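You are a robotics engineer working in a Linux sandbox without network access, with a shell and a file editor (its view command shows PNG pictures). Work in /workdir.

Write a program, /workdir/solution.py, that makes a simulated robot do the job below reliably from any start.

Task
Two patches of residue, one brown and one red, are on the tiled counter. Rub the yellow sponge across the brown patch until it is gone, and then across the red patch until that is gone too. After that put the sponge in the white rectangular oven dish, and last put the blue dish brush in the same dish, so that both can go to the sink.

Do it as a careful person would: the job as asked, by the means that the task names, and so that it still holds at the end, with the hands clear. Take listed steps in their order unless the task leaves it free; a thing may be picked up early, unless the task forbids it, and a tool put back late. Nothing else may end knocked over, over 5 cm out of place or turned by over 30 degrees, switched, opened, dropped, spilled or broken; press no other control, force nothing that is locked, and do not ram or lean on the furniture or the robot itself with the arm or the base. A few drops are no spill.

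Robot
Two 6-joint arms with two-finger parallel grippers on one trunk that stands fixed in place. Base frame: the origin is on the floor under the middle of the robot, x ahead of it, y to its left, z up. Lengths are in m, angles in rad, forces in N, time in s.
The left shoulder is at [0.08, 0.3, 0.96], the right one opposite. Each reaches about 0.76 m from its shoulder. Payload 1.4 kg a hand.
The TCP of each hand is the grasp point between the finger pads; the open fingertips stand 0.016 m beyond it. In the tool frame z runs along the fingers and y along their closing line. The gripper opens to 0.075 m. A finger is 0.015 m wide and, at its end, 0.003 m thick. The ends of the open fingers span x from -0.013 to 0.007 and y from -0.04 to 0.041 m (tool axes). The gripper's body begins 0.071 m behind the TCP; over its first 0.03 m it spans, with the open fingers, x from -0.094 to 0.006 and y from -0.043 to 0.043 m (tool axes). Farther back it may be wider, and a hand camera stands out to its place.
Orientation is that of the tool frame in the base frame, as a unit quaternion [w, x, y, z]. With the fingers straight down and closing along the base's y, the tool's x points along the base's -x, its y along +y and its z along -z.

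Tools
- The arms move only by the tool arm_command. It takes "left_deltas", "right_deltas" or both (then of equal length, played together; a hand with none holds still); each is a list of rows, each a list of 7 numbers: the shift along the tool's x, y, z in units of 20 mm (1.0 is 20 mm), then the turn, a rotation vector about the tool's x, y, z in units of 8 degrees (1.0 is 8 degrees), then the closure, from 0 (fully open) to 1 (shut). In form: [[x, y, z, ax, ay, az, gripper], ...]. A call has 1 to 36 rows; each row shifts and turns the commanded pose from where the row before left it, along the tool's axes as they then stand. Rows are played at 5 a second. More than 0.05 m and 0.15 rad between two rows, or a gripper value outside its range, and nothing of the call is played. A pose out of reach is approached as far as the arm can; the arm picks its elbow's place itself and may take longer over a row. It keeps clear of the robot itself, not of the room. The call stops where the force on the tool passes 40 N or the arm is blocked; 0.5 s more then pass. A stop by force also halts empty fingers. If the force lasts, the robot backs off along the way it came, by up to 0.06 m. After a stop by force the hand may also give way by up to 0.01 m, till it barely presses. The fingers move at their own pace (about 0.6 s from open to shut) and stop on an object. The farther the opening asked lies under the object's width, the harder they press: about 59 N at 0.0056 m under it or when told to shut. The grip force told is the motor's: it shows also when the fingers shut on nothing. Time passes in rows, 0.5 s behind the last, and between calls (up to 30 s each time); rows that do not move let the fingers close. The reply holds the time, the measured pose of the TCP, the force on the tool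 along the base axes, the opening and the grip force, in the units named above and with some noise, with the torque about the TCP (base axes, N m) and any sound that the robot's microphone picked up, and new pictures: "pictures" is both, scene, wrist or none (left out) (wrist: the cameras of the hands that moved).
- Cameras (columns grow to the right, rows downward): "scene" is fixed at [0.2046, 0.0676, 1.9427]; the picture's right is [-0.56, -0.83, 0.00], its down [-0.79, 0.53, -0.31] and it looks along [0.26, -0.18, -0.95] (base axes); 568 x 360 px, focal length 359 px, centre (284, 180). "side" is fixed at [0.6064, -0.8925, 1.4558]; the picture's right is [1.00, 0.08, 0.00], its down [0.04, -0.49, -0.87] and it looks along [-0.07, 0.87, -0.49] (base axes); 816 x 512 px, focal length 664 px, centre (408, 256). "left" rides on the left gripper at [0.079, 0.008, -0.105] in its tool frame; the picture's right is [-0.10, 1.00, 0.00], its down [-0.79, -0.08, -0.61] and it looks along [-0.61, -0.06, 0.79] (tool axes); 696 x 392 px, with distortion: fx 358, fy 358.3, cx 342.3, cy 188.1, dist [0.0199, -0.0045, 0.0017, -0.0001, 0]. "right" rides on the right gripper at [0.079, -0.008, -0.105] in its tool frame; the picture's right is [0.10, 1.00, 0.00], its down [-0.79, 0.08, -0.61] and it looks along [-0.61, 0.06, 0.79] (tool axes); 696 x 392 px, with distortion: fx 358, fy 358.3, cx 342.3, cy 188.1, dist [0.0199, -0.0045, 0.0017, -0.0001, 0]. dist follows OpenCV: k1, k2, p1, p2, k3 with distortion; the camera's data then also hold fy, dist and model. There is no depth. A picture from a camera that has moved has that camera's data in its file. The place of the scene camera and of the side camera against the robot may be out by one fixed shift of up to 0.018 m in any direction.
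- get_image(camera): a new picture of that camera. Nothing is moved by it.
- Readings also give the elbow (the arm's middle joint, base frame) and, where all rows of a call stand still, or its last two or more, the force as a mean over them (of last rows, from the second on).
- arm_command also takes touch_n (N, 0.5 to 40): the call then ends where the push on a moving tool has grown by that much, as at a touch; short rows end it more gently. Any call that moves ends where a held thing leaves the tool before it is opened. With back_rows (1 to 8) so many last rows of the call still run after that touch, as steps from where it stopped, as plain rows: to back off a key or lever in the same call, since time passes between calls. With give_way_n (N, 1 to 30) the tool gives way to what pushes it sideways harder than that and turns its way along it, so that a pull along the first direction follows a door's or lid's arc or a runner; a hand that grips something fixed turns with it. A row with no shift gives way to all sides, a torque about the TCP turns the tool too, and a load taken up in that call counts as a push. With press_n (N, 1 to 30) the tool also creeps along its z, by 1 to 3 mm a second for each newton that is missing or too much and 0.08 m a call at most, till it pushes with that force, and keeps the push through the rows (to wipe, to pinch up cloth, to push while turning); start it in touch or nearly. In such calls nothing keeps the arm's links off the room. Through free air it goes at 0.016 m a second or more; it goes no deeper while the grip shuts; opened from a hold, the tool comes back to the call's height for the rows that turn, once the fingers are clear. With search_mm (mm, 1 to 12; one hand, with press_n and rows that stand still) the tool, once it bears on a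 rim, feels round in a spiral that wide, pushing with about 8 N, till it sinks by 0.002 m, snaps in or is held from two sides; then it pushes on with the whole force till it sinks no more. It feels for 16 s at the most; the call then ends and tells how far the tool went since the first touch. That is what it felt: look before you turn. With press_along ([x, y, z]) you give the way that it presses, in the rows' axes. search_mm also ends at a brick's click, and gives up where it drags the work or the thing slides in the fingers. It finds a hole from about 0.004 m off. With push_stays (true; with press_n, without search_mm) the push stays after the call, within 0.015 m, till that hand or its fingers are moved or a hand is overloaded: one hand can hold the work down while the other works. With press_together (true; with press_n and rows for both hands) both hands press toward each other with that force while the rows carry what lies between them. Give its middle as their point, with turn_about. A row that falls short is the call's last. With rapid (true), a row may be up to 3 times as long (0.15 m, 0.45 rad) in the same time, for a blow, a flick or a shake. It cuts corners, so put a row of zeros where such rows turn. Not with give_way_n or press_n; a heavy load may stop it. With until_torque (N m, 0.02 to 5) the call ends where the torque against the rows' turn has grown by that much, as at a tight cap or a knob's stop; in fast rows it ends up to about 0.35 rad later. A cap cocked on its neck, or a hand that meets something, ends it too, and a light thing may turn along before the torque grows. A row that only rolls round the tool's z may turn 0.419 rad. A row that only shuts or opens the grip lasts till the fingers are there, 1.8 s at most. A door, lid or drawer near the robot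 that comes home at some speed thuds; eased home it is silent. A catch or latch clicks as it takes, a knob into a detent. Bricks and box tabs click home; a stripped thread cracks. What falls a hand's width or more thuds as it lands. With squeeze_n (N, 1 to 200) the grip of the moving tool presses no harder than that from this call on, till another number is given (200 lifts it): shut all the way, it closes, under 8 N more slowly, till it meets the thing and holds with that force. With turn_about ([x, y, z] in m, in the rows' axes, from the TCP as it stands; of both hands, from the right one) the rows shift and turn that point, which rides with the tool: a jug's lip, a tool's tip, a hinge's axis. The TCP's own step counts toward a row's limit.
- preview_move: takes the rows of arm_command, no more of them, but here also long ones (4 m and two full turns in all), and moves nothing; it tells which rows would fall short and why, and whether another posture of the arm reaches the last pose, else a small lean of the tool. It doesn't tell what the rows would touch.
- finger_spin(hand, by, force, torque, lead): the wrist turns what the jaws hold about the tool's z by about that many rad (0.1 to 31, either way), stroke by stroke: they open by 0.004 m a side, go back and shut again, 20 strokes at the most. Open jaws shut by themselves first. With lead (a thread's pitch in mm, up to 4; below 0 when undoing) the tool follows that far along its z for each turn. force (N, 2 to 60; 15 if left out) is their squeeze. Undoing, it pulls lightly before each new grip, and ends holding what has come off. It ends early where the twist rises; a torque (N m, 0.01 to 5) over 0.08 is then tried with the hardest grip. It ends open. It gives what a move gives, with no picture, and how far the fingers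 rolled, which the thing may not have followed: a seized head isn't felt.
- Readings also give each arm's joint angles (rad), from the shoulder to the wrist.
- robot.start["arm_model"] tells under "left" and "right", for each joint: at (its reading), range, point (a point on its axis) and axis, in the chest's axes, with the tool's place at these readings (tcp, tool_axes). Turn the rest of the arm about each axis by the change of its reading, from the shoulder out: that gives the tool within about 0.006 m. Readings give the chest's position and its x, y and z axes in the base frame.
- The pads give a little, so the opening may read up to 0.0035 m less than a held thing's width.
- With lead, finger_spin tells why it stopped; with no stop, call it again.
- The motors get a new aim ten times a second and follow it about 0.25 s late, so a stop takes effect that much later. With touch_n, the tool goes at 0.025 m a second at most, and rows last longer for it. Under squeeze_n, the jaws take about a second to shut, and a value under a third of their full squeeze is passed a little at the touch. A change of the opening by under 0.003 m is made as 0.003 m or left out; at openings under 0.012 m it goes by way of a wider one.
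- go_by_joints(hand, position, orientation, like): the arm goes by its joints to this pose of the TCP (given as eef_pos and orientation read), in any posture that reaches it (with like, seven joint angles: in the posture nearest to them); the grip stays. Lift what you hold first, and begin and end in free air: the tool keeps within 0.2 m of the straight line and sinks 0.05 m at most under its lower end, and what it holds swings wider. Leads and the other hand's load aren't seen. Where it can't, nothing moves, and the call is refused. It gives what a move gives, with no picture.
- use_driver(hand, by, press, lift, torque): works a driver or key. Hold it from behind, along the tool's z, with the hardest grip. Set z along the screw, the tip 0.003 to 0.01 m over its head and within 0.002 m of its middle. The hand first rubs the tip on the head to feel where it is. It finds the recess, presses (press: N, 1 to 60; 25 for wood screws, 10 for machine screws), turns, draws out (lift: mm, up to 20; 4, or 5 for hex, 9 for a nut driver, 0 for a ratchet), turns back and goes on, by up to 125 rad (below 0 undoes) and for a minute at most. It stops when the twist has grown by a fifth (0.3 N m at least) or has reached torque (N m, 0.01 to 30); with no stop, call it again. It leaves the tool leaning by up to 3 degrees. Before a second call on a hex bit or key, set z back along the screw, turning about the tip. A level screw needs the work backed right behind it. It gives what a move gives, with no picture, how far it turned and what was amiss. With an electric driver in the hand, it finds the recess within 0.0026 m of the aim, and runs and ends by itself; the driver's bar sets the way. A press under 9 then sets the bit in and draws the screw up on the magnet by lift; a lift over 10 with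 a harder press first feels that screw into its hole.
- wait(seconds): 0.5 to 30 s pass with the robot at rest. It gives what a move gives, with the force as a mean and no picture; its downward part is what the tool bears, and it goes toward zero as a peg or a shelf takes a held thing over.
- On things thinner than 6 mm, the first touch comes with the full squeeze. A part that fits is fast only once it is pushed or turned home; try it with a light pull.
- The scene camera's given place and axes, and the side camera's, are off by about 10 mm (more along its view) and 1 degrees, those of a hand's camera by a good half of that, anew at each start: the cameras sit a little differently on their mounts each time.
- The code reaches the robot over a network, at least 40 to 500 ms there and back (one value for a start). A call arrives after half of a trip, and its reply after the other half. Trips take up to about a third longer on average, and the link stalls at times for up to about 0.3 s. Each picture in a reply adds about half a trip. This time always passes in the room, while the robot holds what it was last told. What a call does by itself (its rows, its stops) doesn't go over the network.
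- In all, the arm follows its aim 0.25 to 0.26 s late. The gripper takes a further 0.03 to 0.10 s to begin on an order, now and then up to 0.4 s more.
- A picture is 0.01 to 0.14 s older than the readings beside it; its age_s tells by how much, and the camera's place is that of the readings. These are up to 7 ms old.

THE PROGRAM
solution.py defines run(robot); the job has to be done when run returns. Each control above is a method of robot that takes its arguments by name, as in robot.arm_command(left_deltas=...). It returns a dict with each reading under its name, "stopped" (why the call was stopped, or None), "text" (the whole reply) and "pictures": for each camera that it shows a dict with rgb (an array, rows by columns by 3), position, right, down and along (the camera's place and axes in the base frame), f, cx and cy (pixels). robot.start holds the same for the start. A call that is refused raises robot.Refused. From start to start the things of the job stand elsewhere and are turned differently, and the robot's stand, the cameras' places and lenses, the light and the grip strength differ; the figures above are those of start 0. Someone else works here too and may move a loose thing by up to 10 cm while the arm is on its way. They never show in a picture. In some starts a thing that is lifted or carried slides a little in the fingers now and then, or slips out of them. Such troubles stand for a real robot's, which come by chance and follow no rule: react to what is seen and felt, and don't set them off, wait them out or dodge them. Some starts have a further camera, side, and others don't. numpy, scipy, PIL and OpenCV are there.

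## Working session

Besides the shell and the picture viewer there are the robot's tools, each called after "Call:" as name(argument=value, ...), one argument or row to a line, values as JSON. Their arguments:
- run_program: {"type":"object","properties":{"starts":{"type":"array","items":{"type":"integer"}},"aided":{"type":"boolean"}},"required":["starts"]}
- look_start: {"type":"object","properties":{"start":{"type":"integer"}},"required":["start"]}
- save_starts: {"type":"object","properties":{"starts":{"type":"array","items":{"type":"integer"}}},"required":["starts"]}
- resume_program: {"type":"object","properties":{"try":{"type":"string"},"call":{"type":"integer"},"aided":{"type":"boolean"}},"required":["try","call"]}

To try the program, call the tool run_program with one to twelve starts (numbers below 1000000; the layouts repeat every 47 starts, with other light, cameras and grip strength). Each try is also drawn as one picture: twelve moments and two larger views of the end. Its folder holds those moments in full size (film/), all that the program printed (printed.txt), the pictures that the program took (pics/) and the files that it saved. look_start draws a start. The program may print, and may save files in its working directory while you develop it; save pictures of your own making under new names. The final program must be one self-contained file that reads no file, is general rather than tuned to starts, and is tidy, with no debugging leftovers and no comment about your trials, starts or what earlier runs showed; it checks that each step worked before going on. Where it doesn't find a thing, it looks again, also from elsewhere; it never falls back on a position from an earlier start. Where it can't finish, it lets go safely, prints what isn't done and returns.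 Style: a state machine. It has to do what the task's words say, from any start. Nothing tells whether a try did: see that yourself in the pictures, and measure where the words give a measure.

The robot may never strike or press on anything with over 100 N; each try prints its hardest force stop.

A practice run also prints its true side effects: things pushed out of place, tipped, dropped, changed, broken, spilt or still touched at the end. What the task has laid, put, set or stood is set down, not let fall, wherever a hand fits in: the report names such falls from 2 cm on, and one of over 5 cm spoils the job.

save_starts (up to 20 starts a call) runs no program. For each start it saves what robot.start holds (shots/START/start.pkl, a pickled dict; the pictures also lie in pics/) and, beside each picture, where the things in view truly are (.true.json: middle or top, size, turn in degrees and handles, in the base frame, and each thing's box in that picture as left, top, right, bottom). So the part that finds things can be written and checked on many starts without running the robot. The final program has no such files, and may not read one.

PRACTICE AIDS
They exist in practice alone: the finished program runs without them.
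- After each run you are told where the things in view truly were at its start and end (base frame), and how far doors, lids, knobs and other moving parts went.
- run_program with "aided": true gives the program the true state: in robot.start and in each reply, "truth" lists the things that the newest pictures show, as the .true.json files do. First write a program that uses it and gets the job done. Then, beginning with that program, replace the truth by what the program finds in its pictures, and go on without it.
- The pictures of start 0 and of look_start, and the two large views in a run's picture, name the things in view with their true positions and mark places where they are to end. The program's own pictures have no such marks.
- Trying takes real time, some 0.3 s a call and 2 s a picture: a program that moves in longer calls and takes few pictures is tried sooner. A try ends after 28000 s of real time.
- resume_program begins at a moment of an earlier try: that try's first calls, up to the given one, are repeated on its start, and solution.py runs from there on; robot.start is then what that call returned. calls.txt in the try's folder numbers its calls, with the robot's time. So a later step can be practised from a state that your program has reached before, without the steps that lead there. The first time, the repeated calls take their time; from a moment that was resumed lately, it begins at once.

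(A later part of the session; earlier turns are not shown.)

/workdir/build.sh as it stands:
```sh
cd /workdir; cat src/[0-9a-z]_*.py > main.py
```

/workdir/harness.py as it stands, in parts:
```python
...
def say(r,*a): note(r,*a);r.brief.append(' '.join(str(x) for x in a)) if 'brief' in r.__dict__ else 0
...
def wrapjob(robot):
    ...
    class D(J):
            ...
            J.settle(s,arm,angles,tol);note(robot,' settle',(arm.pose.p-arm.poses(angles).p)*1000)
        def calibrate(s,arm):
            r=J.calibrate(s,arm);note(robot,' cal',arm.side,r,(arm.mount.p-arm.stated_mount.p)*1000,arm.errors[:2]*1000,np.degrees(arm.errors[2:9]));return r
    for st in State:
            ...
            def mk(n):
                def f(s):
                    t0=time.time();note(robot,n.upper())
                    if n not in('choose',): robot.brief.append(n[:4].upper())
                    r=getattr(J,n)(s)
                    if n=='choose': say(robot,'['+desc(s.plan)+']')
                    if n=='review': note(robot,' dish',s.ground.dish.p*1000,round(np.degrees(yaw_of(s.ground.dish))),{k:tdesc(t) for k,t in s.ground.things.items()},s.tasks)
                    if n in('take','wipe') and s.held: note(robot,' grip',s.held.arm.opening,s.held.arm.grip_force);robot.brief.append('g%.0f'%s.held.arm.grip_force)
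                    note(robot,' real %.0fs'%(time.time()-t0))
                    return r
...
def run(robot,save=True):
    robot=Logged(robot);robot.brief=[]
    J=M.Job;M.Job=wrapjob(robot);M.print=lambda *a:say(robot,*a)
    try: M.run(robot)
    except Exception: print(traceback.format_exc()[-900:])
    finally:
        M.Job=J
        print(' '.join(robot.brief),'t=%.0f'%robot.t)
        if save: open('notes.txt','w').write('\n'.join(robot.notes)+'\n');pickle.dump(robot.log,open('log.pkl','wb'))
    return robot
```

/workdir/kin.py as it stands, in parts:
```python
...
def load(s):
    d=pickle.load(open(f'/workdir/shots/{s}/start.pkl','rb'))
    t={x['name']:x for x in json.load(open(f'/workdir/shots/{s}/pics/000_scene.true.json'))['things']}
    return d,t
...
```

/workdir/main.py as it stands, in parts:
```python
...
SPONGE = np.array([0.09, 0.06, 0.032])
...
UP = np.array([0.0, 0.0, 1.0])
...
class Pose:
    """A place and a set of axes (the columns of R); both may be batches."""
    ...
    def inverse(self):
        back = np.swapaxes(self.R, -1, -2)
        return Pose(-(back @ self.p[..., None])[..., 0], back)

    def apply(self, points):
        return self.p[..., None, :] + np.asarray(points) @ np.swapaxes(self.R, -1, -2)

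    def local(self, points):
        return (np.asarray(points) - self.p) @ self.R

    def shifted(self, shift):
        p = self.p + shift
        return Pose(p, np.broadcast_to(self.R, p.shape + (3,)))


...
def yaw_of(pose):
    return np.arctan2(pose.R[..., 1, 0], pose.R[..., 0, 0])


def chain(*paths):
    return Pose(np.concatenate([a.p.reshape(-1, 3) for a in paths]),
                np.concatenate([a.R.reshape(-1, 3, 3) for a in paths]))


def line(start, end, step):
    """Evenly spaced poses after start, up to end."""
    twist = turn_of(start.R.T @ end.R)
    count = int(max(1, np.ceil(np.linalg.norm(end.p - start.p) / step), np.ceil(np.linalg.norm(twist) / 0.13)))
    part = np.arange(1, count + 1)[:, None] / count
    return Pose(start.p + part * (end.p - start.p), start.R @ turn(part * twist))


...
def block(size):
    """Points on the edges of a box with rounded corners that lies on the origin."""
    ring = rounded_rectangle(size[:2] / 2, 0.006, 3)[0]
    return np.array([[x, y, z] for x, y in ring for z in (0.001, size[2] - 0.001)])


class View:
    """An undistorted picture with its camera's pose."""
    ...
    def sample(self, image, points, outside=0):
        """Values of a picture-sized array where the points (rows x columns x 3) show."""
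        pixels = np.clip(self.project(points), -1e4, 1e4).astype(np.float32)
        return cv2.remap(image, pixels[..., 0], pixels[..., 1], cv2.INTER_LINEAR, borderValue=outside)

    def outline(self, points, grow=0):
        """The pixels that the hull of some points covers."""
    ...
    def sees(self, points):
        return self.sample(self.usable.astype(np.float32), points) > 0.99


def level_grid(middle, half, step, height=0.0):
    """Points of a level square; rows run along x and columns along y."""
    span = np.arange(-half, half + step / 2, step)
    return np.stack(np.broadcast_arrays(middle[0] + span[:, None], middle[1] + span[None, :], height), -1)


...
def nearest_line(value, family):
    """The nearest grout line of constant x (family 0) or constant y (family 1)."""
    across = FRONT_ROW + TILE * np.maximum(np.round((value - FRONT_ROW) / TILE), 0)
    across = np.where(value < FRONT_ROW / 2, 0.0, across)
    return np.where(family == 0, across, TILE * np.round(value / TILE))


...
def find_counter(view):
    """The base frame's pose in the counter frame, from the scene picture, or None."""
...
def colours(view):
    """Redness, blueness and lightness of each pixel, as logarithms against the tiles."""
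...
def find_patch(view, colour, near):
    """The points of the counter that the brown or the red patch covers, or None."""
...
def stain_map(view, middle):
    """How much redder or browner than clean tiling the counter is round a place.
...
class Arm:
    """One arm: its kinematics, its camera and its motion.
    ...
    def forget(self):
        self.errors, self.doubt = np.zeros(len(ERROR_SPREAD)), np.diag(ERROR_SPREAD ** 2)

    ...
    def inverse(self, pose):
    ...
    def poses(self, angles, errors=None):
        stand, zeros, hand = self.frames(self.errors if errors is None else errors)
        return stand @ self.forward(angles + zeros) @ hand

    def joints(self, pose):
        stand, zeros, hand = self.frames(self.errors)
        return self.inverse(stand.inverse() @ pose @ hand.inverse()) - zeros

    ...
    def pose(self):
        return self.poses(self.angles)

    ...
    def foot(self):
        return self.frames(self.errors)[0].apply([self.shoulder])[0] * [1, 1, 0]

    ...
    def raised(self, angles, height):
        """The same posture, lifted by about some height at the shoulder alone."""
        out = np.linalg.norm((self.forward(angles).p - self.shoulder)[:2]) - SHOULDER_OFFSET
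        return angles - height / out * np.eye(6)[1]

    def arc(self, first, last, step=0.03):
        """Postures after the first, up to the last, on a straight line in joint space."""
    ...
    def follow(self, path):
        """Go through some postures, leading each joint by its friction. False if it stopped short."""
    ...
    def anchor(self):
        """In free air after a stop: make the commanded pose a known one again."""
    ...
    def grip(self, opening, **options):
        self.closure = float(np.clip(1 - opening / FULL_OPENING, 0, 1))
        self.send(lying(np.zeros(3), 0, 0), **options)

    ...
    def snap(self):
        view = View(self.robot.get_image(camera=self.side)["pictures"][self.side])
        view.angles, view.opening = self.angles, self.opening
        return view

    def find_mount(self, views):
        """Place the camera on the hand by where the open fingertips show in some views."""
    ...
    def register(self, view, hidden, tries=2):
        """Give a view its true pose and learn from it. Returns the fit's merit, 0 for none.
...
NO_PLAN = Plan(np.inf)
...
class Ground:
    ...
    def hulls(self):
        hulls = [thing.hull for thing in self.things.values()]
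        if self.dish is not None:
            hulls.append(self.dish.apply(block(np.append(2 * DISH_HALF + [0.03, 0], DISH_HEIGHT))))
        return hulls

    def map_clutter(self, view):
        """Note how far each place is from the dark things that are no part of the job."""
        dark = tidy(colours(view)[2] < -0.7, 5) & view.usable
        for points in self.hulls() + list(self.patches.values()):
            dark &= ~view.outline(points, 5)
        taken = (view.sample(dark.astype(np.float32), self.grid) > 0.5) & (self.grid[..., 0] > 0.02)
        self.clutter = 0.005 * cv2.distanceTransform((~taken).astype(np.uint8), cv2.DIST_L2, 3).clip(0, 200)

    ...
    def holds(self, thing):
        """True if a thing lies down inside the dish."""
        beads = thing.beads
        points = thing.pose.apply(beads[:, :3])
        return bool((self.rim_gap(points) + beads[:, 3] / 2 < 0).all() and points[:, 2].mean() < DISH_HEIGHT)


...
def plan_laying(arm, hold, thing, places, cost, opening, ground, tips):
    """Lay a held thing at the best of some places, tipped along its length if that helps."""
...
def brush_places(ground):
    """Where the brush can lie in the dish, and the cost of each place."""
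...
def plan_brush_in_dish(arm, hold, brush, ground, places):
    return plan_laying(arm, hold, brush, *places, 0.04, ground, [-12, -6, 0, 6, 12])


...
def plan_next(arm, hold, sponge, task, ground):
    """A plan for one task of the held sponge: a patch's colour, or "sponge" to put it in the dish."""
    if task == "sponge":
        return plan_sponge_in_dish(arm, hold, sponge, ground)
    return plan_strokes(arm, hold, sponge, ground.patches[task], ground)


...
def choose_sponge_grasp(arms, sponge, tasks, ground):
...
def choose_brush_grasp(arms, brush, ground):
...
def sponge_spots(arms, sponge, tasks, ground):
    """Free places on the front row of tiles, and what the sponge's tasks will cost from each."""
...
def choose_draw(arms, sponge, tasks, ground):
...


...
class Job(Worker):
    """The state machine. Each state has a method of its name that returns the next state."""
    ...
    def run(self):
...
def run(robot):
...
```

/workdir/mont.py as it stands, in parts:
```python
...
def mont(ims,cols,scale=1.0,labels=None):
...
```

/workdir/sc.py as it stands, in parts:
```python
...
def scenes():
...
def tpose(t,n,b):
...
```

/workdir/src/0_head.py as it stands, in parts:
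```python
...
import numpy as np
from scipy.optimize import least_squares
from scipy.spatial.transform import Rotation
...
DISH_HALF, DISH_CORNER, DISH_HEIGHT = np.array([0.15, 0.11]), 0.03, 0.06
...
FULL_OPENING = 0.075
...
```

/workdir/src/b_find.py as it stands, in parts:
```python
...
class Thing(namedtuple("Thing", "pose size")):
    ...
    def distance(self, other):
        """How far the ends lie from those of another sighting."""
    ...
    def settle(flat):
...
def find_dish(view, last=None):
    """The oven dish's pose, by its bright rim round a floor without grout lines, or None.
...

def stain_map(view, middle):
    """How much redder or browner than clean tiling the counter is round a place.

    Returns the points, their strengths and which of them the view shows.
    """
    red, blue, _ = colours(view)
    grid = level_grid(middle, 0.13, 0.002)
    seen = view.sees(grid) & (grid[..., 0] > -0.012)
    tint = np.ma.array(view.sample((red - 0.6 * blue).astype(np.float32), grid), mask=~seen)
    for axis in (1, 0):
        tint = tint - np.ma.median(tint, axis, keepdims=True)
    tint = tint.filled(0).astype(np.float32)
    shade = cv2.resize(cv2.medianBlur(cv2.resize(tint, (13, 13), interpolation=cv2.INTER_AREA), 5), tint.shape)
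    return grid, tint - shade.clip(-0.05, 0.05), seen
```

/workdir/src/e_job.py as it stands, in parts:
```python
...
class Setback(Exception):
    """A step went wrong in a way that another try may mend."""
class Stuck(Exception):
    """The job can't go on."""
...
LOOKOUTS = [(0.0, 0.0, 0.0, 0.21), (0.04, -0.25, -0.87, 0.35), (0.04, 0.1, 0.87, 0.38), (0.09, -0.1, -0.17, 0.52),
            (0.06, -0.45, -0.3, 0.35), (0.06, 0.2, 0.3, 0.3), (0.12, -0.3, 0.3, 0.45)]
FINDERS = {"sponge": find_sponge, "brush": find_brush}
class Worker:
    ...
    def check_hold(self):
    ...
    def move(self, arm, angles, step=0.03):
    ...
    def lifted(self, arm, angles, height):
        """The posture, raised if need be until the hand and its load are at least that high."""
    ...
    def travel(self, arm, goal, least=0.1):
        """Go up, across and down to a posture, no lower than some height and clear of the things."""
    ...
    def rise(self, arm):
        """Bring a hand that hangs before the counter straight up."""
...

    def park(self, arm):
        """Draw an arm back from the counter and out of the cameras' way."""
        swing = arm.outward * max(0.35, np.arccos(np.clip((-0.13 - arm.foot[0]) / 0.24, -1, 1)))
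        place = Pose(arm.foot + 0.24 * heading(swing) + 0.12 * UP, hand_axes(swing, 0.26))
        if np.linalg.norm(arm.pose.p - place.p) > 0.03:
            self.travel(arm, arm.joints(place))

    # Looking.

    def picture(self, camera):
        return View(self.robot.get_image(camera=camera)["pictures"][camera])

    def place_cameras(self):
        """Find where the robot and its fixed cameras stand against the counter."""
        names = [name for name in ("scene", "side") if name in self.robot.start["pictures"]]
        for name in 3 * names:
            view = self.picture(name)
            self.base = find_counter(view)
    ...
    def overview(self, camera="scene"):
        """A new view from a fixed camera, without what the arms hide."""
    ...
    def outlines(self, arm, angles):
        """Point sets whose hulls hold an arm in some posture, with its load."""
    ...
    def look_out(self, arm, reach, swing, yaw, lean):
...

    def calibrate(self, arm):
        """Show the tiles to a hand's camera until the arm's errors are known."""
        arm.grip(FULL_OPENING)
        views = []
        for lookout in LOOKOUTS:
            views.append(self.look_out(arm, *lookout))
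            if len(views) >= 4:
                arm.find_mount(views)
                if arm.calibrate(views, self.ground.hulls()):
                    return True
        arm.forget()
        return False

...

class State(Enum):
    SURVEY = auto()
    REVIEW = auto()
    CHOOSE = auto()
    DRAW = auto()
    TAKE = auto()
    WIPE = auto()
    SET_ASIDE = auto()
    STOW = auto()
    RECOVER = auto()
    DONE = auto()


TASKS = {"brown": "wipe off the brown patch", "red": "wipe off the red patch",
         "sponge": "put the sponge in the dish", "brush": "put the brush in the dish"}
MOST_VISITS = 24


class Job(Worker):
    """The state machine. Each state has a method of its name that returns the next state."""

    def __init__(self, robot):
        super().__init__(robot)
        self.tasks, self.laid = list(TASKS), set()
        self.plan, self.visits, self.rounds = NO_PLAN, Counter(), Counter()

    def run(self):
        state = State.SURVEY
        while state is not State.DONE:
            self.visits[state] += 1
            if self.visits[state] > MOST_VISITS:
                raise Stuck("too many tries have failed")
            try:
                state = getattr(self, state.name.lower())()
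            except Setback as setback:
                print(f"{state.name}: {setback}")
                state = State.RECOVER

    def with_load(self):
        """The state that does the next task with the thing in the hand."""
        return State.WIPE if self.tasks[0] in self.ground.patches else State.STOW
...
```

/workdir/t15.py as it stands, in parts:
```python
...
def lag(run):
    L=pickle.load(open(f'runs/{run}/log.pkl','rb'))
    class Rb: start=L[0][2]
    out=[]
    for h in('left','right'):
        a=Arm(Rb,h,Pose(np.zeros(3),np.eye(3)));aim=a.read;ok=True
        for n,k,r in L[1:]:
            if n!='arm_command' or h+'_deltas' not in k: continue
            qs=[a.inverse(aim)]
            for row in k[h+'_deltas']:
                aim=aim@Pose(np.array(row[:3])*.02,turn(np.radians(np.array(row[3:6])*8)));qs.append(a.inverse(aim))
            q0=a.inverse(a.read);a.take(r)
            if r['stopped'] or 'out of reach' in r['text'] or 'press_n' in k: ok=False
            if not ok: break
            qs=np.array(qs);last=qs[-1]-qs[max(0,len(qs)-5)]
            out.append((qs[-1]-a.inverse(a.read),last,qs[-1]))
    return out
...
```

View /workdir/v/a.png

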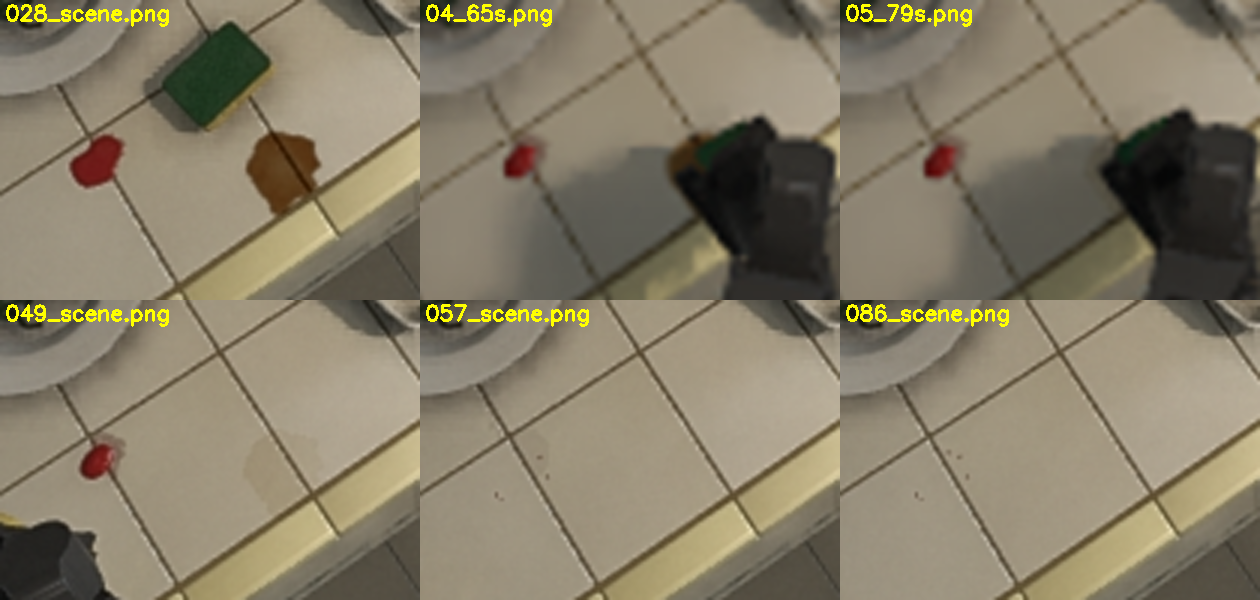

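```bash
cd /workdir && ls runs/0{09,10,11}_start0/pics | grep png | tr '\n' ' '; python3 - <<'E'
import cv2,glob
from mont import mont
fs=sorted(glob.glob('runs/011_start0/pics/*side.png'))
fs2=sorted(glob.glob('runs/010_start0/pics/*side.png'))
fs=(fs+fs2)[:20]
cv2.imwrite('v/a.png',mont([cv2.resize(cv2.imread(f)[175:275,300:480],None,fx=1.75,fy=1.75,interpolation=cv2.INTER_CUBIC) for f in fs],4,1,[f[5:8]+f[-13:-9] for f in fs]))
E
```

```text
000_left.png 000_right.png 000_scene.png 000_side.png 002_left.png 004_left.png 007_left.png 009_left.png 012_left.png 016_left.png 016_scene.png 017_left.png 017_scene.png 018_left.png 018_scene.png 019_left.png 019_scene.png 020_side.png 021_left.png 021_scene.png 022_side.png 023_left.png 023_scene.png 024_left.png 025_left.png 025_scene.png 026_side.png 027_left.png 027_scene.png 028_side.png 030_left.png 031_left.png 031_scene.png 032_side.png 033_left.png 033_scene.png 034_side.png 036_left.png 037_left.png 037_scene.png 038_side.png 039_left.png 039_scene.png 040_side.png 042_left.png 043_left.png 043_scene.png 044_side.png 045_left.png 045_scene.png 046_side.png 000_left.png 000_right.png 000_scene.png 000_side.png 002_left.png 004_left.png 007_left.png 009_left.png 013_left.png 017_left.png 017_scene.png 018_left.png 018_scene.png 019_left.png 019_scene.png 020_left.png 020_scene.png 021_side.png 022_left.png 022_scene.png 023_side.png 024_left.png 024_scene.png 025_left.png 026_left.png 026_scene.png 027_side.png 029_left.png 029_scene.png 030_side.png 032_left.png 033_left.png 033_scene.png 034_side.png 036_left.png 036_scene.png 037_side.png 039_left.png 040_left.png 040_scene.png 041_side.png 043_left.png 043_scene.png 044_side.png 046_left.png 047_left.png 047_scene.png 048_side.png 000_left.png 000_right.png 000_scene.png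 000_side.png 002_left.png 004_left.png 007_left.png 009_left.png 013_left.png 016_left.png 016_scene.png 017_left.png 017_scene.png 018_side.png 019_left.png 019_scene.png 020_left.png 021_left.png 021_scene.png 022_side.png 024_left.png 024_scene.png 025_side.png 027_left.png 028_left.png 028_scene.png 029_side.png 031_left.png 031_scene.png 032_side.png 038_left.png 038_scene.png 041_left.png 045_left.png 045_scene.png 046_left.png 046_scene.png 047_side.png 048_left.png 048_scene.png 049_left.png 050_left.png 050_scene.png 051_side.png 053_left.png 053_scene.png 054_left.png 054_scene.png 055_left.png 055_scene.png 056_side.png 058_left.png 059_left.png 059_scene.png 060_side.png 062_left.png 062_scene.png 063_left.png 063_scene.png 064_left.png 064_scene.png 065_side.png 071_left.png 071_scene.png 074_left.png 078_left.png 078_scene.png 079_left.png 079_scene.png 080_side.png 081_left.png 081_scene.png 082_left.png 083_left.png 083_scene.png 084_side.png 086_left.png 086_scene.png 087_side.png 089_left.png 090_left.png 090_scene.png 091_side.png 093_left.png 093_scene.png 094_side.png 100_left.png 100_scene.png 
```

View /workdir/v/a.png

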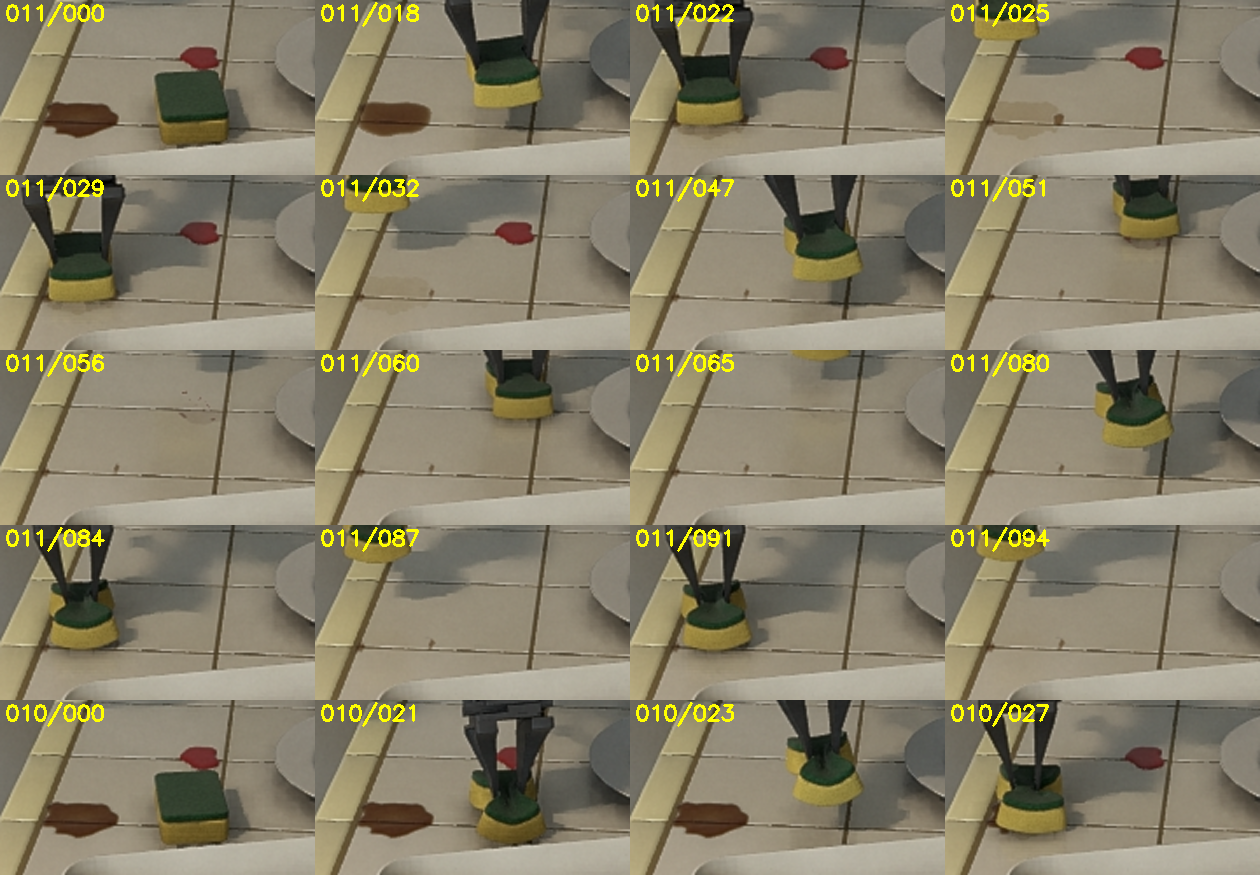

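```bash
cd /workdir && cat > rep.py <<'E'
import pickle,sys
import harness as H
import main as M
from main import *
class End(BaseException): pass
class Fake:
    class Refused(Exception): pass
    def __init__(s,run,upto=10**9):
        s.L=pickle.load(open(f'runs/{run}/log.pkl','rb'));s.start=s.L[0][2];s.i=0;s.upto=upto
    def __getattr__(s,n):
        def g(**k):
            s.i+=1
            if s.i>=len(s.L) or s.i>s.upto: raise End('end %d'%s.i)
            if s.L[s.i][0]!=n or s.L[s.i][1].get('camera')!=k.get('camera'): raise End('diverged at %d %s %s'%(s.i,n,s.L[s.i][0]))
            return s.L[s.i][2]
        return g
def replay(run,upto=10**9,cls=None,quiet=True):
    r=Fake(run,upto);j=(cls or M.Job)(r)
    if quiet: M.print=lambda *a:None
    try: j.run()
    except End as e: print(e)
    except Stuck as e: print('stuck',e)
    return j,r
E
cat > t20.py <<'E'
from rep import *
class J(M.Job):
    def go(s,arm,path):
        if s.robot.i==30:
            T=arm.poses(path)@s.held.hold.inverse();c=T.apply(block(SPONGE))
            for k in range(len(path)): print((T.p[k]*1000).round(),round(np.degrees(yaw_of(T[k]))),(c[k][c[k][:,2].argmin()]*1000).round())
            print(s.ground.patches['red'].mean(0)*1000)
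        M.Job.go(s,arm,path)
replay('013_start0',31,J)
E
python3 t20.py
```

```text
[150. 163.  26.] -76 [113. 198.  25.]
[150. 163.  26.] -76 [113. 198.  25.]
[138. 159.  24.] -72 [125. 109.  24.]
[126. 155.  23.] -67 [121. 104.  21.]
[114. 151.  22.] -62 [113. 100.  18.]
[101. 147.  21.] -57 [146. 123.  16.]
[ 90. 144.  21.] -52 [99. 94. 14.]
[ 78. 141.  20.] -46 [92. 92. 13.]
[ 68. 138.  20.] -40 [86. 91. 13.]
[ 57. 136.  21.] -35 [80. 91. 14.]
[ 48. 134.  21.] -29 [75. 91. 15.]
[ 39. 132.  22.] -24 [69. 92. 16.]
[ 30. 130.  22.] -19 [65. 93. 19.]
[ 22. 129.  23.] -14 [60. 95. 22.]
[ 15. 128.  25.] -9 [ 63. 145.  25.]
[  9. 128.  26.] -4 [-32. 159.  25.]
[  3. 128.  28.] 0 [-40. 156.  24.]
[  3. 128.  28.] 0 [-40. 156.  24.]
[  3. 128.  22.] 0 [-41. 156.  18.]
[148.1 310.1   0. ]
end 32
```

```bash
cd /workdir && cat > solution.py <<'E'
def run(robot):
    robot.get_image(camera='side');robot.get_image(camera='scene');robot.get_image(camera='left')
    robot.arm_command(left_deltas=[[1.3,0,-1.5,0,0,0,0]]*2,pictures='scene');robot.get_image(camera='side')
    robot.wait(seconds=3);robot.get_image(camera='side')
E
```

```text
(no output)
```

Call:
resume_program(
  try="runs/013_start0",
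  call=28,
)

```text
start 0: the program ran to its end; ended at 63 s after 7 calls; force stops 0; side effects: none; picture: runs/014_start0/film.png
truly, at the start (base frame, m): sponge middle [0.531, 0.105, 0.928]; oven dish middle [0.607, -0.146, 0.942], turned -165.0 degrees; dish brush middle [0.604, -0.37, 0.932], turned -10.0 degrees; left front burner knob middle [0.364, -0.645, 0.832], turned to 128.0 degrees (shut 0.0, open 170.0); left rear burner knob middle [0.364, -0.755, 0.832], turned to 128.0 degrees (shut 0.0, open 170.0); glass pot lid middle [0.48, 0.65, 0.949], turned -90.0 degrees; top drawer middle [0.578, -0.335, 0.78], slid to 0.0 (shut 0.0, open 0.475); raw poblano pepper middle [0.739, 0.242, 0.941], turned 11.0 degrees
truly, at the end (base frame, m): sponge middle [0.531, 0.105, 0.928]; oven dish middle [0.607, -0.146, 0.942], turned -165.0 degrees; dish brush middle [0.604, -0.37, 0.932], turned -10.0 degrees; dinner plate middle [0.745, 0.215, 0.924], turned -90.0 degrees; raw poblano pepper middle [0.739, 0.242, 0.941], turned 11.0 degrees; raw poblano pepper middle [0.755, 0.189, 0.942], turned -170.0 degrees; left front burner knob middle [0.364, -0.645, 0.832], turned to 128.0 degrees (shut 0.0, open 170.0); cereal bowl middle [0.73, 0.435, 0.946], turned -90.0 degrees; kitchen scale tare button middle [0.904, 0.225, 0.931], slid to -0.0 (shut 0.0, open 0.002); left rear burner knob middle [0.364, -0.755, 0.832], turned to 128.0 degrees (shut 0.0, open 170.0); top drawer middle [0.578, -0.335, 0.78], slid to 0.0 (shut 0.0, open 0.475); spoon middle [0.73, 0.545, 0.921], turned -2.0 degrees; right pan cupboard door middle [0.379, 0.135, 0.51], turned to 0.0 degrees (shut 0.0, open 108.0)
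truly, parts that move: left front burner knob turns from 0 (shut) to 170 (open) degrees: 128 at the start, 128 to 128 on the way, 128 at the end; left rear burner knob turns from 0 (shut) to 170 (open) degrees: 128 at the start, 128 to 128 on the way, 128 at the end; top drawer slides from 0 (shut) to 475 (open) mm: 0 at the start, 0 to 0 on the way, 0 at the end; second drawer slides from 0 (shut) to 475 (open) mm: 0 at the start, 0 to 0 on the way, 0 at the end; kitchen scale tare button slides from 0 (shut) to 2 (open) mm: -0 at the start, -0 to -0 on the way, -0 at the end; right pan cupboard door turns from 0 (shut) to 108 (open) degrees: 0 at the start, 0 to 0 on the way, 0 at the end
```

```bash
cd /workdir && ls runs/014_start0/pics | grep png; python3 - <<'E'
import cv2,glob
from mont import mont
fs=sorted(glob.glob('runs/014_start0/pics/*side.png'))[-3:]
ims=[cv2.resize(cv2.imread(f)[120:275,320:500],None,fx=2.4,fy=2.4,interpolation=cv2.INTER_CUBIC) for f in fs]
f2=sorted(glob.glob('runs/014_start0/pics/*scene.png'))[-2:]
ims+=[cv2.resize(cv2.imread(f)[175:295,135:275],None,fx=3,fy=3,interpolation=cv2.INTER_CUBIC) for f in f2]
ims+=[cv2.resize(cv2.imread('runs/013_start0/pics/032_left.png'),None,fx=.62,fy=.62)]
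cv2.imwrite('v/a.png',mont(ims,3,1))
E
```

```text
038_side.png
039_scene.png
040_left.png
041_scene.png
042_side.png
044_side.png
```

View /workdir/v/a.png

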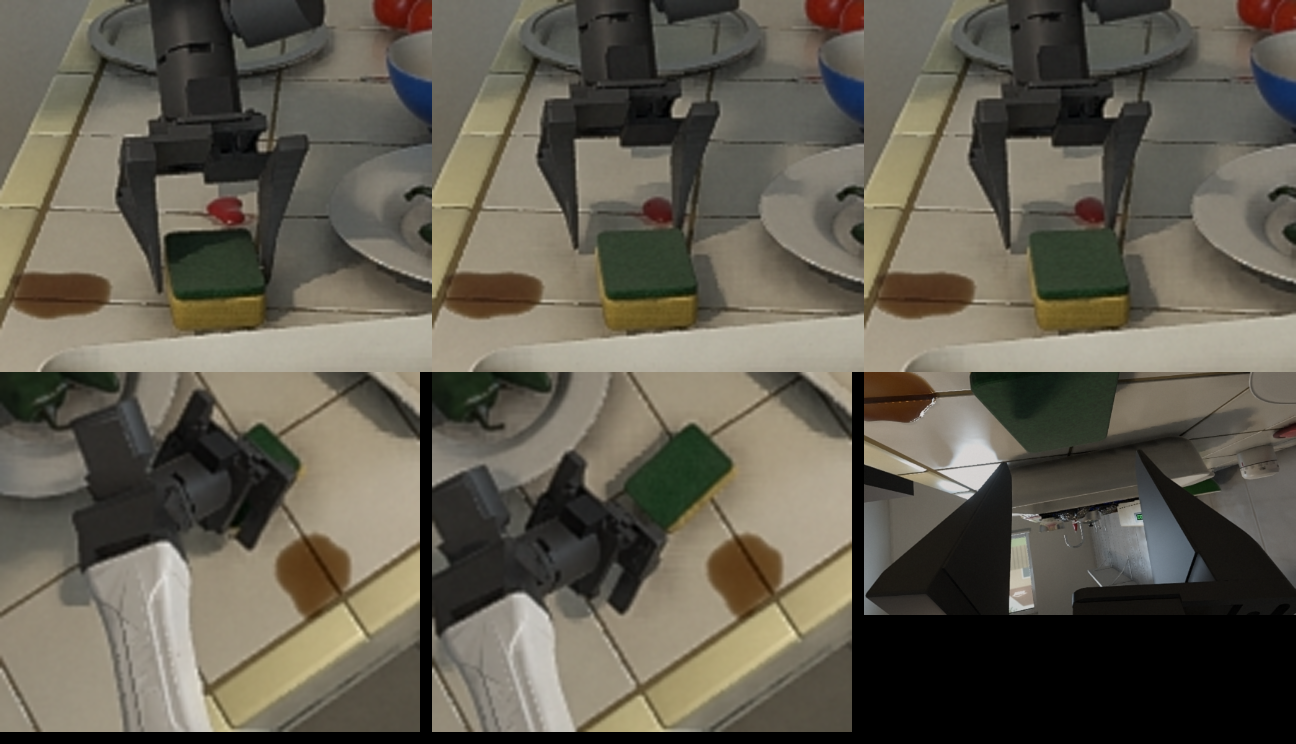

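```bash
cd /workdir && cat > t21.py <<'E'
from sc import *
from mont import mont
from scipy.ndimage import median_filter
np.set_printoptions(precision=2,suppress=True,linewidth=200)
def specks(view,mid):
    red,blue,light=colours(view)
    grid=level_grid(mid,.09,.002)
    L=view.sample((-light-0.5*blue).astype(np.float32),grid)
    return grid,np.minimum(L-median_filter(L,(1,15)),L-median_filter(L,(15,1)))
L=pickle.load(open('runs/013_start0/log.pkl','rb'))
v0=View(L[0][2]['pictures']['scene']);find_counter(v0)
ims=[]
def show(v,mid):
    g,d=specks(v,mid);rgb=v.sample(v.rgb,g)[...,::-1]
    g2,t,_=stain_map(v,mid);t=t[20:-20,20:-20]
    return cv2.resize(np.vstack([rgb,np.repeat(np.clip(d*1000,0,255)[...,None],3,2).astype(np.uint8),np.repeat(np.clip(t*1000,0,255)[...,None],3,2).astype(np.uint8)]),None,fx=2,fy=2,interpolation=0),d
for run,idx in(('013_start0',(38,45,68)),):
  for i in idx:
    v=View(L[i][2]['pictures']['scene']);v.pose=v0.pose
    for mid in([.037,.16],[.148,.31]):
        im,d=show(v,mid);ims.append(im)
cv2.imwrite('v/a.png',mont(ims,6))
S=scenes();r=[]
for s in S:
    v,b,t,d=S[s];v.pixels=np.moveaxis(np.indices(v.usable.shape)[::-1],0,-1).astype(float)
    v.usable[:]=True
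    sp=tpose(t,'sponge',b).p;p=find_patch(v,'red',sp);m=p.mean(0)
    g,d=specks(v,[.1,m[1]-.03])
    off=np.minimum(abs(g[...,0]-nearest_line(g[...,0],0)),abs(g[...,1]-nearest_line(g[...,1],1)))
    z=(g[...,0]>.012)&(g[...,0]<.1)&(np.linalg.norm(g-m,axis=-1)>.06)&(g[...,1]>m[1]-.08)&(g[...,1]<m[1]+.02)&(np.linalg.norm(g-sp,axis=-1)>.08)
    r.append((s,d[z&(off>.007)].max(),d[z&(off<=.007)].max() if (z&(off<=.007)).any() else 0))
print(' '.join('%d:%.2f/%.2f'%x for x in r))
E
python3 t21.py
```

```text
0:0.01/0.14 1:0.01/0.09 2:0.01/0.10 3:0.01/0.17 4:0.03/0.07 5:0.01/0.07 6:0.03/0.24 7:0.31/0.13 8:0.04/0.17 9:0.02/0.10 10:0.02/0.15 11:0.20/0.09 12:0.02/0.03 13:0.01/0.11 14:0.04/0.11 15:0.01/0.07 16:0.01/0.11 17:0.02/0.11 18:0.02/0.12 19:0.02/0.05 20:0.01/0.14 21:0.04/0.12 22:0.01/0.10 23:0.02/0.10 24:0.01/0.07 25:0.02/0.12 26:0.02/0.05 27:0.01/0.06 28:0.02/0.07 29:0.07/0.13 30:0.02/0.09 31:0.03/0.06 32:0.02/0.09 33:0.02/0.13 34:0.02/0.19 35:0.02/0.16 36:0.02/0.13 37:0.01/0.11 38:0.01/0.05 39:0.01/0.05 40:0.01/0.09 41:0.01/0.06 42:0.24/0.19 43:0.03/0.14 44:0.03/0.10 45:0.01/0.10 46:0.01/0.13 47:0.03/0.08 48:0.02/0.13 53:0.03/0.13 61:0.01/0.06 100:0.01/0.12 108:0.02/0.14 1001:0.02/0.10 2002:0.02/0.15 3003:0.30/0.11 4004:0.03/0.18 5005:0.03/0.19 6006:0.02/0.06 7007:0.01/0.17
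```

View /workdir/v/a.png

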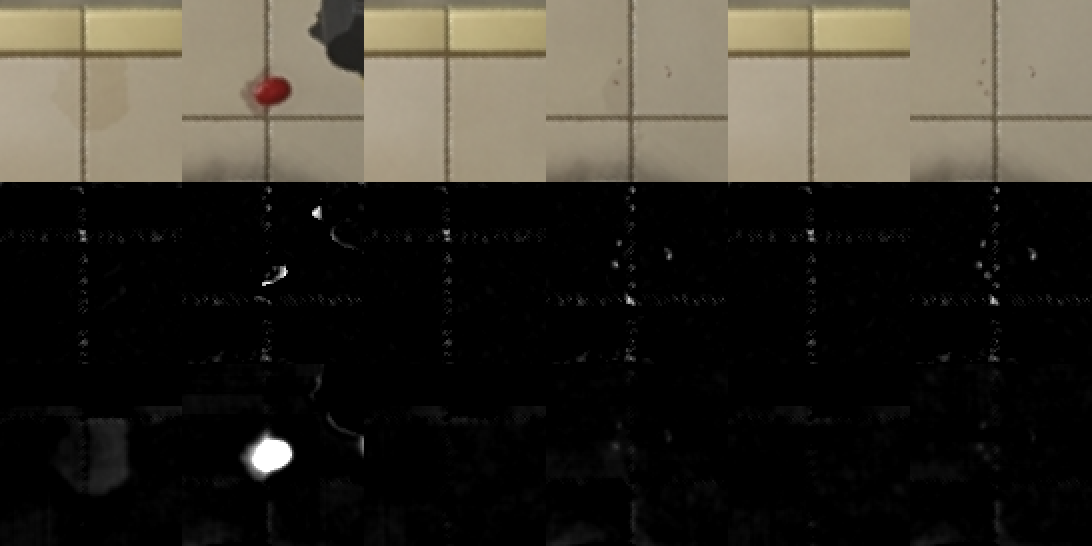

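```bash
cd /workdir && python3 - <<'E'
p='src/b_find.py';s=open(p).read()
a=s.index('def stain_map')
s=s[:a]+'''def find_stains(view, middle, radius):
    """The stained points of the counter round a place, and the share of that zone that the view shows.

    A smear is redder or browner than the tiling; a speck, too small to show its colour, is darker.
    """
    red, blue, light = colours(view)
    grid = level_grid(middle, 0.13, 0.002)
    seen = view.sees(grid) & (grid[..., 0] > -0.012)
    tint = np.ma.array(view.sample((red - 0.6 * blue).astype(np.float32), grid), mask=~seen)
    for axis in (1, 0):
        tint = tint - np.ma.median(tint, axis, keepdims=True)
    dark = view.sample((-light - 0.5 * blue).astype(np.float32), grid)
    speck = dark - np.maximum(median_filter(dark, (1, 15)), median_filter(dark, (15, 1)))
    off_grout = np.minimum(*(abs(grid[..., i] - nearest_line(grid[..., i], i)) for i in (0, 1))) > 0.007
    zone = (np.linalg.norm(grid - middle, axis=-1) < radius) & (grid[..., 0] > -0.004)
    stained = (tint.filled(0) > 0.17) | (off_grout & (speck > 0.07) & (grid[..., 0] > 0))
    return grid[zone & seen & stained], seen[zone].mean()
'''
open(p,'w').write(s)
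p='src/0_head.py';s=open(p).read()
s=s.replace('from scipy.optimize','from scipy.ndimage import median_filter\nfrom scipy.optimize')
open(p,'w').write(s)

p='src/e_job.py';s=open(p).read()
s=s.replace('''    # Looking.

''','''    def stand_aside(self, arm, middle, radius):
        """Swing a loaded hand, over the counter, to where it hides least of a zone from the scene camera."""
        view, zone = self.overview(), level_grid(middle, radius, radius / 5)
        start = self.lifted(arm, arm.angles, 0.08)

        def drawback(angles):
            hidden = np.any([view.outline(points, 4) for points in self.outlines(arm, angles)], 0)
            return (20 * view.sample(hidden.astype(np.float32), zone).mean() + abs(angles - start).sum()
                    + 200 * max(0.0, 0.03 - arm.poses(angles).p[0]))

        self.travel(arm, min((start + swing * np.eye(6)[0] for swing in np.arange(-0.9, 0.95, 0.1)), key=drawback), 0.06)

    def lay(self, plan):
        """From above, set the held thing down and draw the open hand up."""
        arm = plan.arm
        self.settle(arm, arm.raised(plan.angles, 0.02), 0.004)
        self.move(arm, arm.raised(plan.angles, -0.003), 0.008)
        self.held, self.ground.things[plan.thing.name] = None, plan.thing
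        arm.grip(plan.opening)
        self.move(arm, self.lifted(arm, arm.angles, 0.08), 0.015)

    def withdraw(self):
        """Put a held thing back where it was taken, and park the arms."""
        if self.held is not None:
            self.travel(self.held.arm, self.held.arm.raised(self.held.angles, 0.03), 0.05)
            self.lay(self.held)
        for arm in self.arms:
            self.park(arm)

    # Looking.

''')
a=s.index('    def calibrate(self, arm):');b=s.index('class State(Enum)')
s=s[:a]+'''    def learn_errors(self, arm):
        """Show the tiles to a hand's camera until the arm's errors are known. False if they aren't."""
        arm.grip(FULL_OPENING)
        views = []
        for lookout in LOOKOUTS:
            views.append(self.look_out(arm, *lookout))
            if len(views) >= 4:
                arm.find_mount(views)
                if arm.calibrate(views, []):
                    return True
        arm.forget()
        return False

    def other_views(self):
        """Further views of the counter, from the fixed cameras and then from the hands."""
        for camera in ("scene", "side"):
            if camera in self.robot.start["pictures"]:
                yield self.overview(camera)
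        for arm in self.arms if self.held is None else []:
            for lookout in LOOKOUTS[3:]:
                view = self.look_out(arm, *lookout)
                arm.register(view, self.ground.hulls())
                yield view
            self.park(arm)

    def locate(self, name, finder, view):
        """What a finder makes of a view or, failing that, of other ones."""
        found, views = finder(view), self.other_views()
        while found is None:
            view = next(views, None)
            if view is None:
                raise Stuck(f"the {name} doesn't show")
            found = finder(view)
        return found

    def locate_things(self, view):
        ground = self.ground
        ground.dish = self.locate("dish", lambda v: find_dish(v, ground.dish) or find_dish(v), view)
        for name, finder in FINDERS.items():
            if self.held is None or self.held.thing.name != name:
                ground.things[name] = self.locate(name, lambda v: finder(v, ground), view)

    def look_closely(self, arm, thing):
        """A thing under the hand as the hand's camera shows it, or None."""
        view = arm.snap()
        arm.register(view, self.ground.hulls())
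        return FINDERS[thing.name](view, self.ground, thing)


# --------------------------------------------------------------------------
# The job
# --------------------------------------------------------------------------

'''+'''class State(Enum):
    SURVEY = auto()
    CALIBRATE = auto()
    REVIEW = auto()
    CHOOSE = auto()
    DRAW = auto()
    TAKE = auto()
    WIPE = auto()
    INSPECT = auto()
    SET_ASIDE = auto()
    STOW = auto()
    RECOVER = auto()
    DONE = auto()


TASKS = {"brown": "wipe off the brown patch", "red": "wipe off the red patch",
         "sponge": "put the sponge in the dish", "brush": "put the brush in the dish"}
MOST_VISITS = 24


class Job(Worker):
    """The state machine. Each state has a method of its name that returns the next state."""

    def __init__(self, robot):
        super().__init__(robot)
        self.tasks, self.laid, self.uncalibrated = list(TASKS), set(), []
        self.plan, self.visits, self.rounds = NO_PLAN, Counter(), Counter()
        self.unconfirmed, self.dish_confirmed = None, False

    def run(self):
        state = State.SURVEY
        while state is not State.DONE:
            self.visits[state] += 1
            if self.visits[state] > MOST_VISITS:
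                raise Stuck("too many tries have failed")
            try:
                state = getattr(self, state.name.lower())()
            except (Setback, self.robot.Refused) as setback:
                print(f"{state.name}: {setback}")
                state = State.RECOVER

    def with_load(self):
        """The state that does the next task with the thing in the hand."""
        return State.WIPE if self.tasks[0] in self.ground.patches else State.STOW

    def survey(self):
        """Place the cameras and the arms against the counter."""
        self.place_cameras()
        self.all_arms = [Arm(self.robot, side, self.base) for side in ("left", "right")]
        self.uncalibrated = [arm for arm in self.all_arms if arm.foot[0] > -0.55]
        return State.CALIBRATE

    def calibrate(self):
        """Learn the errors of the arms that reach the counter."""
        for arm in list(self.uncalibrated):
            self.rise(arm)
            if self.learn_errors(arm):
                self.arms.append(arm)
            self.uncalibrated.remove(arm)
            self.park(arm)
        return State.REVIEW

    def review(self):
        """With the arms out of the way, find everything and see what is left to do."""
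        for arm in self.arms:
            self.park(arm)
        ground, view = self.ground, self.overview()
        self.locate_things(view)
        for colour in ("brown", "red"):
            if colour in self.tasks and colour not in ground.patches:
                near = ground.things["sponge"].pose.p
                ground.patches[colour] = self.locate(colour + " patch", lambda v: find_patch(v, colour, near), view)
        ground.map_clutter(view)
        self.laid = {name for name in self.laid if ground.holds(ground.things[name])}
        self.tasks = [task for task in TASKS if task in ground.patches or task in FINDERS and task not in self.laid]
        return State.CHOOSE if self.tasks else State.DONE

    def choose(self):
        """Choose the hand and the grasp; a sponge that lies badly is first drawn to a better place."""
        ground = self.ground
        if self.tasks[0] == "brush":
            self.plan = choose_brush_grasp(self.arms, ground.things["brush"], ground)
        else:
            self.plan = choose_sponge_grasp(self.arms, ground.things["sponge"], self.tasks, ground)
            if self.plan.cost > 4 + self.visits[State.DRAW]:
                draw = choose_draw(self.arms, ground.things["sponge"], self.tasks, ground)
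                if draw.cost + 0.5 < self.plan.cost:
                    self.plan = draw
                    return State.DRAW
        if not np.isfinite(self.plan.cost):
            raise Stuck("no hand can grip what comes next")
        return State.TAKE

    def hover(self, plan, thing):
        """Bring the open hand over a thing. Returns the thing as seen from there, or None if it has moved."""
        arm = plan.arm
        for other in self.arms:
            if other is not arm:
                self.park(other)
        arm.grip(plan.opening)
        self.travel(arm, arm.raised(arm.joints(thing.pose @ plan.hold @ Pose(-0.04 * UP, np.eye(3))), 0.025))
        seen = self.look_closely(arm, thing)
        if seen is None:
            earlier, self.unconfirmed = self.unconfirmed, thing
            if earlier is None or thing.distance(earlier) > 0.006:
                raise Setback(f"the hand's camera doesn't show the {thing.name}")
            seen = thing
        self.ground.things[thing.name] = seen
        return seen if seen.distance(thing) < 0.015 else None

    def draw(self):
        """Press the fingertips on the sponge and slide it."""
        arm, path = self.plan.arm, self.plan.thing.pose
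        if self.hover(self.plan, self.plan.thing._replace(pose=path[0])) is None:
            return State.CHOOSE
        postures = arm.joints(path @ self.plan.hold.shifted(-0.013 * UP))
        self.move(arm, arm.raised(postures[0], 0.04), 0.015)
        self.move(arm, postures[0], 0.008)
        self.go(arm, postures)
        self.move(arm, arm.raised(arm.angles, 0.05), 0.015)
        return State.REVIEW

    def take(self):
        """Grip the sponge or the brush and lift it a little."""
        plan, arm = self.plan, self.plan.arm
        thing = self.hover(plan, plan.thing)
        if thing is None:
            return State.CHOOSE
        angles = arm.joints(thing.pose @ plan.hold)
        self.settle(arm, arm.raised(angles, 0.04), 0.003)
        self.settle(arm, angles, 0.004)
        hold = plan.hold.shifted((thing.pose.local(arm.pose.p) - plan.hold.p) * [1, 0, 1])
        arm.grip(0.0 if thing.size is None else 0.75 * thing.size[1])
        self.held = plan._replace(angles=angles, hold=hold, thing=thing)
        self.move(arm, arm.raised(angles, 0.025), 0.01)
        return self.with_load()

    def plan_or_set_aside(self):
        """The plan for the held thing's next task, or None if the sponge had better be grasped anew."""
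        arm, hold, thing = self.held.arm, self.held.hold, self.held.thing
        if thing.name == "brush":
            plan = plan_brush_in_dish(arm, hold, thing, self.ground, brush_places(self.ground))
        else:
            plan = plan_next(arm, hold, thing, self.tasks[0], self.ground)
            if plan.cost > 2.5 + self.visits[State.SET_ASIDE]:
                here = thing._replace(pose=arm.pose @ hold.inverse())
                spots = sponge_spots(self.arms, here, self.tasks, self.ground)
                self.plan = plan_laying(arm, hold, thing, *spots, 0.07, self.ground, [0, -8])
                if self.plan.cost + 1.5 < plan.cost:
                    return None
        if not np.isfinite(plan.cost):
            raise Stuck("the next place is out of reach")
        return plan

    def wipe(self):
        """Rub the sponge over a patch in lanes, there and back."""
        colour, plan = self.tasks[0], self.plan_or_set_aside()
        if plan is None:
            return State.SET_ASIDE
        arm, depth = plan.arm, 0.008 + 0.001 * min(self.rounds[colour], 4)
        turns = plan.thing.pose.shifted(-depth * UP) @ plan.hold
        lanes = arm.joints(chain(turns[0], *(line(turns[i], turns[i + 1], 0.016) for i in range(len(turns.p) - 1))))
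        self.travel(arm, arm.raised(lanes[0], 0.03), 0.025)
        self.move(arm, lanes[0], 0.01)
        self.go(arm, lanes)
        self.go(arm, lanes[::-1])
        self.rounds[colour] += 1
        return State.INSPECT

    def inspect(self):
        """Look whether the patch is gone. What is left of it joins the ground to be wiped."""
        colour, patches = self.tasks[0], self.ground.patches
        middle = (patches[colour].min(0) + patches[colour].max(0)) / 2
        radius = min(0.09, np.linalg.norm(patches[colour] - middle, axis=1).max() + 0.025)
        self.stand_aside(self.held.arm, middle, radius)
        view = self.overview()
        view.usable &= ~view.outline(self.ground.hulls()[-1])
        stains, share = find_stains(view, middle, radius)
        print("stains", len(stains), "share %.2f" % share)
        rounds = self.rounds[colour]
        if len(stains) <= 6 * max(0, rounds - 3) and (share > 0.8 or rounds > 2):
            del patches[colour]
            self.tasks.remove(colour)
        else:
            patches[colour] = np.vstack([patches[colour], stains])
        return self.with_load()

    def set_aside(self):
        """Lay the sponge on the counter, for a better grasp or for the other hand."""
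        self.travel(self.plan.arm, self.plan.arm.raised(self.plan.angles, 0.03), 0.03)
        self.lay(self.plan)
        return State.REVIEW

    def stow(self):
        """Lay the held thing in the dish, once that is seen to stand where it stood."""
        plan, dish = self.plan_or_set_aside(), self.ground.dish
        if plan is None:
            return State.SET_ASIDE
        self.travel(plan.arm, self.lifted(plan.arm, plan.angles, DISH_HEIGHT + 0.015), 0.05)
        if not self.dish_confirmed and find_dish(self.overview(), dish) is not dish:
            self.stand_aside(plan.arm, dish.p, 0.2)
            self.locate_things(self.overview())
            self.dish_confirmed = self.ground.dish is dish
            return State.STOW
        self.lay(plan)
        self.laid.add(plan.thing.name)
        self.dish_confirmed = False
        return State.REVIEW

    def recover(self):
        """Lift the hands off whatever they have met, and go on with or without the load."""
        for arm in self.arms:
            if arm.pose.p[2] < 0.1:
                arm.follow(arm.arc(arm.angles, self.lifted(arm, arm.angles, 0.07), 0.015))
            arm.anchor()
        self.check_hold()
        if self.uncalibrated:
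            return State.CALIBRATE
        return State.REVIEW if self.held is None else self.with_load()


def run(robot):
    job = Job(robot)
    try:
        job.run()
        print("Done: both patches are gone, and the sponge and the brush are in the dish.")
    except Stuck as reason:
        print(f"Stopped, as {reason}. Not done: {'; '.join(TASKS[task] for task in job.tasks)}.")
        try:
            job.withdraw()
        except (Setback, robot.Refused) as setback:
            print(f"While withdrawing: {setback}")
'''
open(p,'w').write(s)
p='harness.py';s=open(p).read()
s=s.replace('''        def calibrate(s,arm):
            r=J.calibrate(s,arm);''','''        def learn_errors(s,arm):
            r=J.learn_errors(s,arm);r or say(robot,'CALFAIL');''')
s=s.replace("if n not in('choose',)","if n not in('choose','survey','calibrate','inspect')")
s=s.replace("M.print=lambda *a:say(robot,*a)","M.print=lambda *a:say(robot,*[str(x)[:5] if str(x).startswith('Done') else x for x in a])")
open(p,'w').write(s)
E
cat > solution.py <<'E'
import sys; sys.path.insert(0,'/workdir')
from harness import run
E
sh build.sh; python3 -c "import harness"
```

```text
(no output)
```

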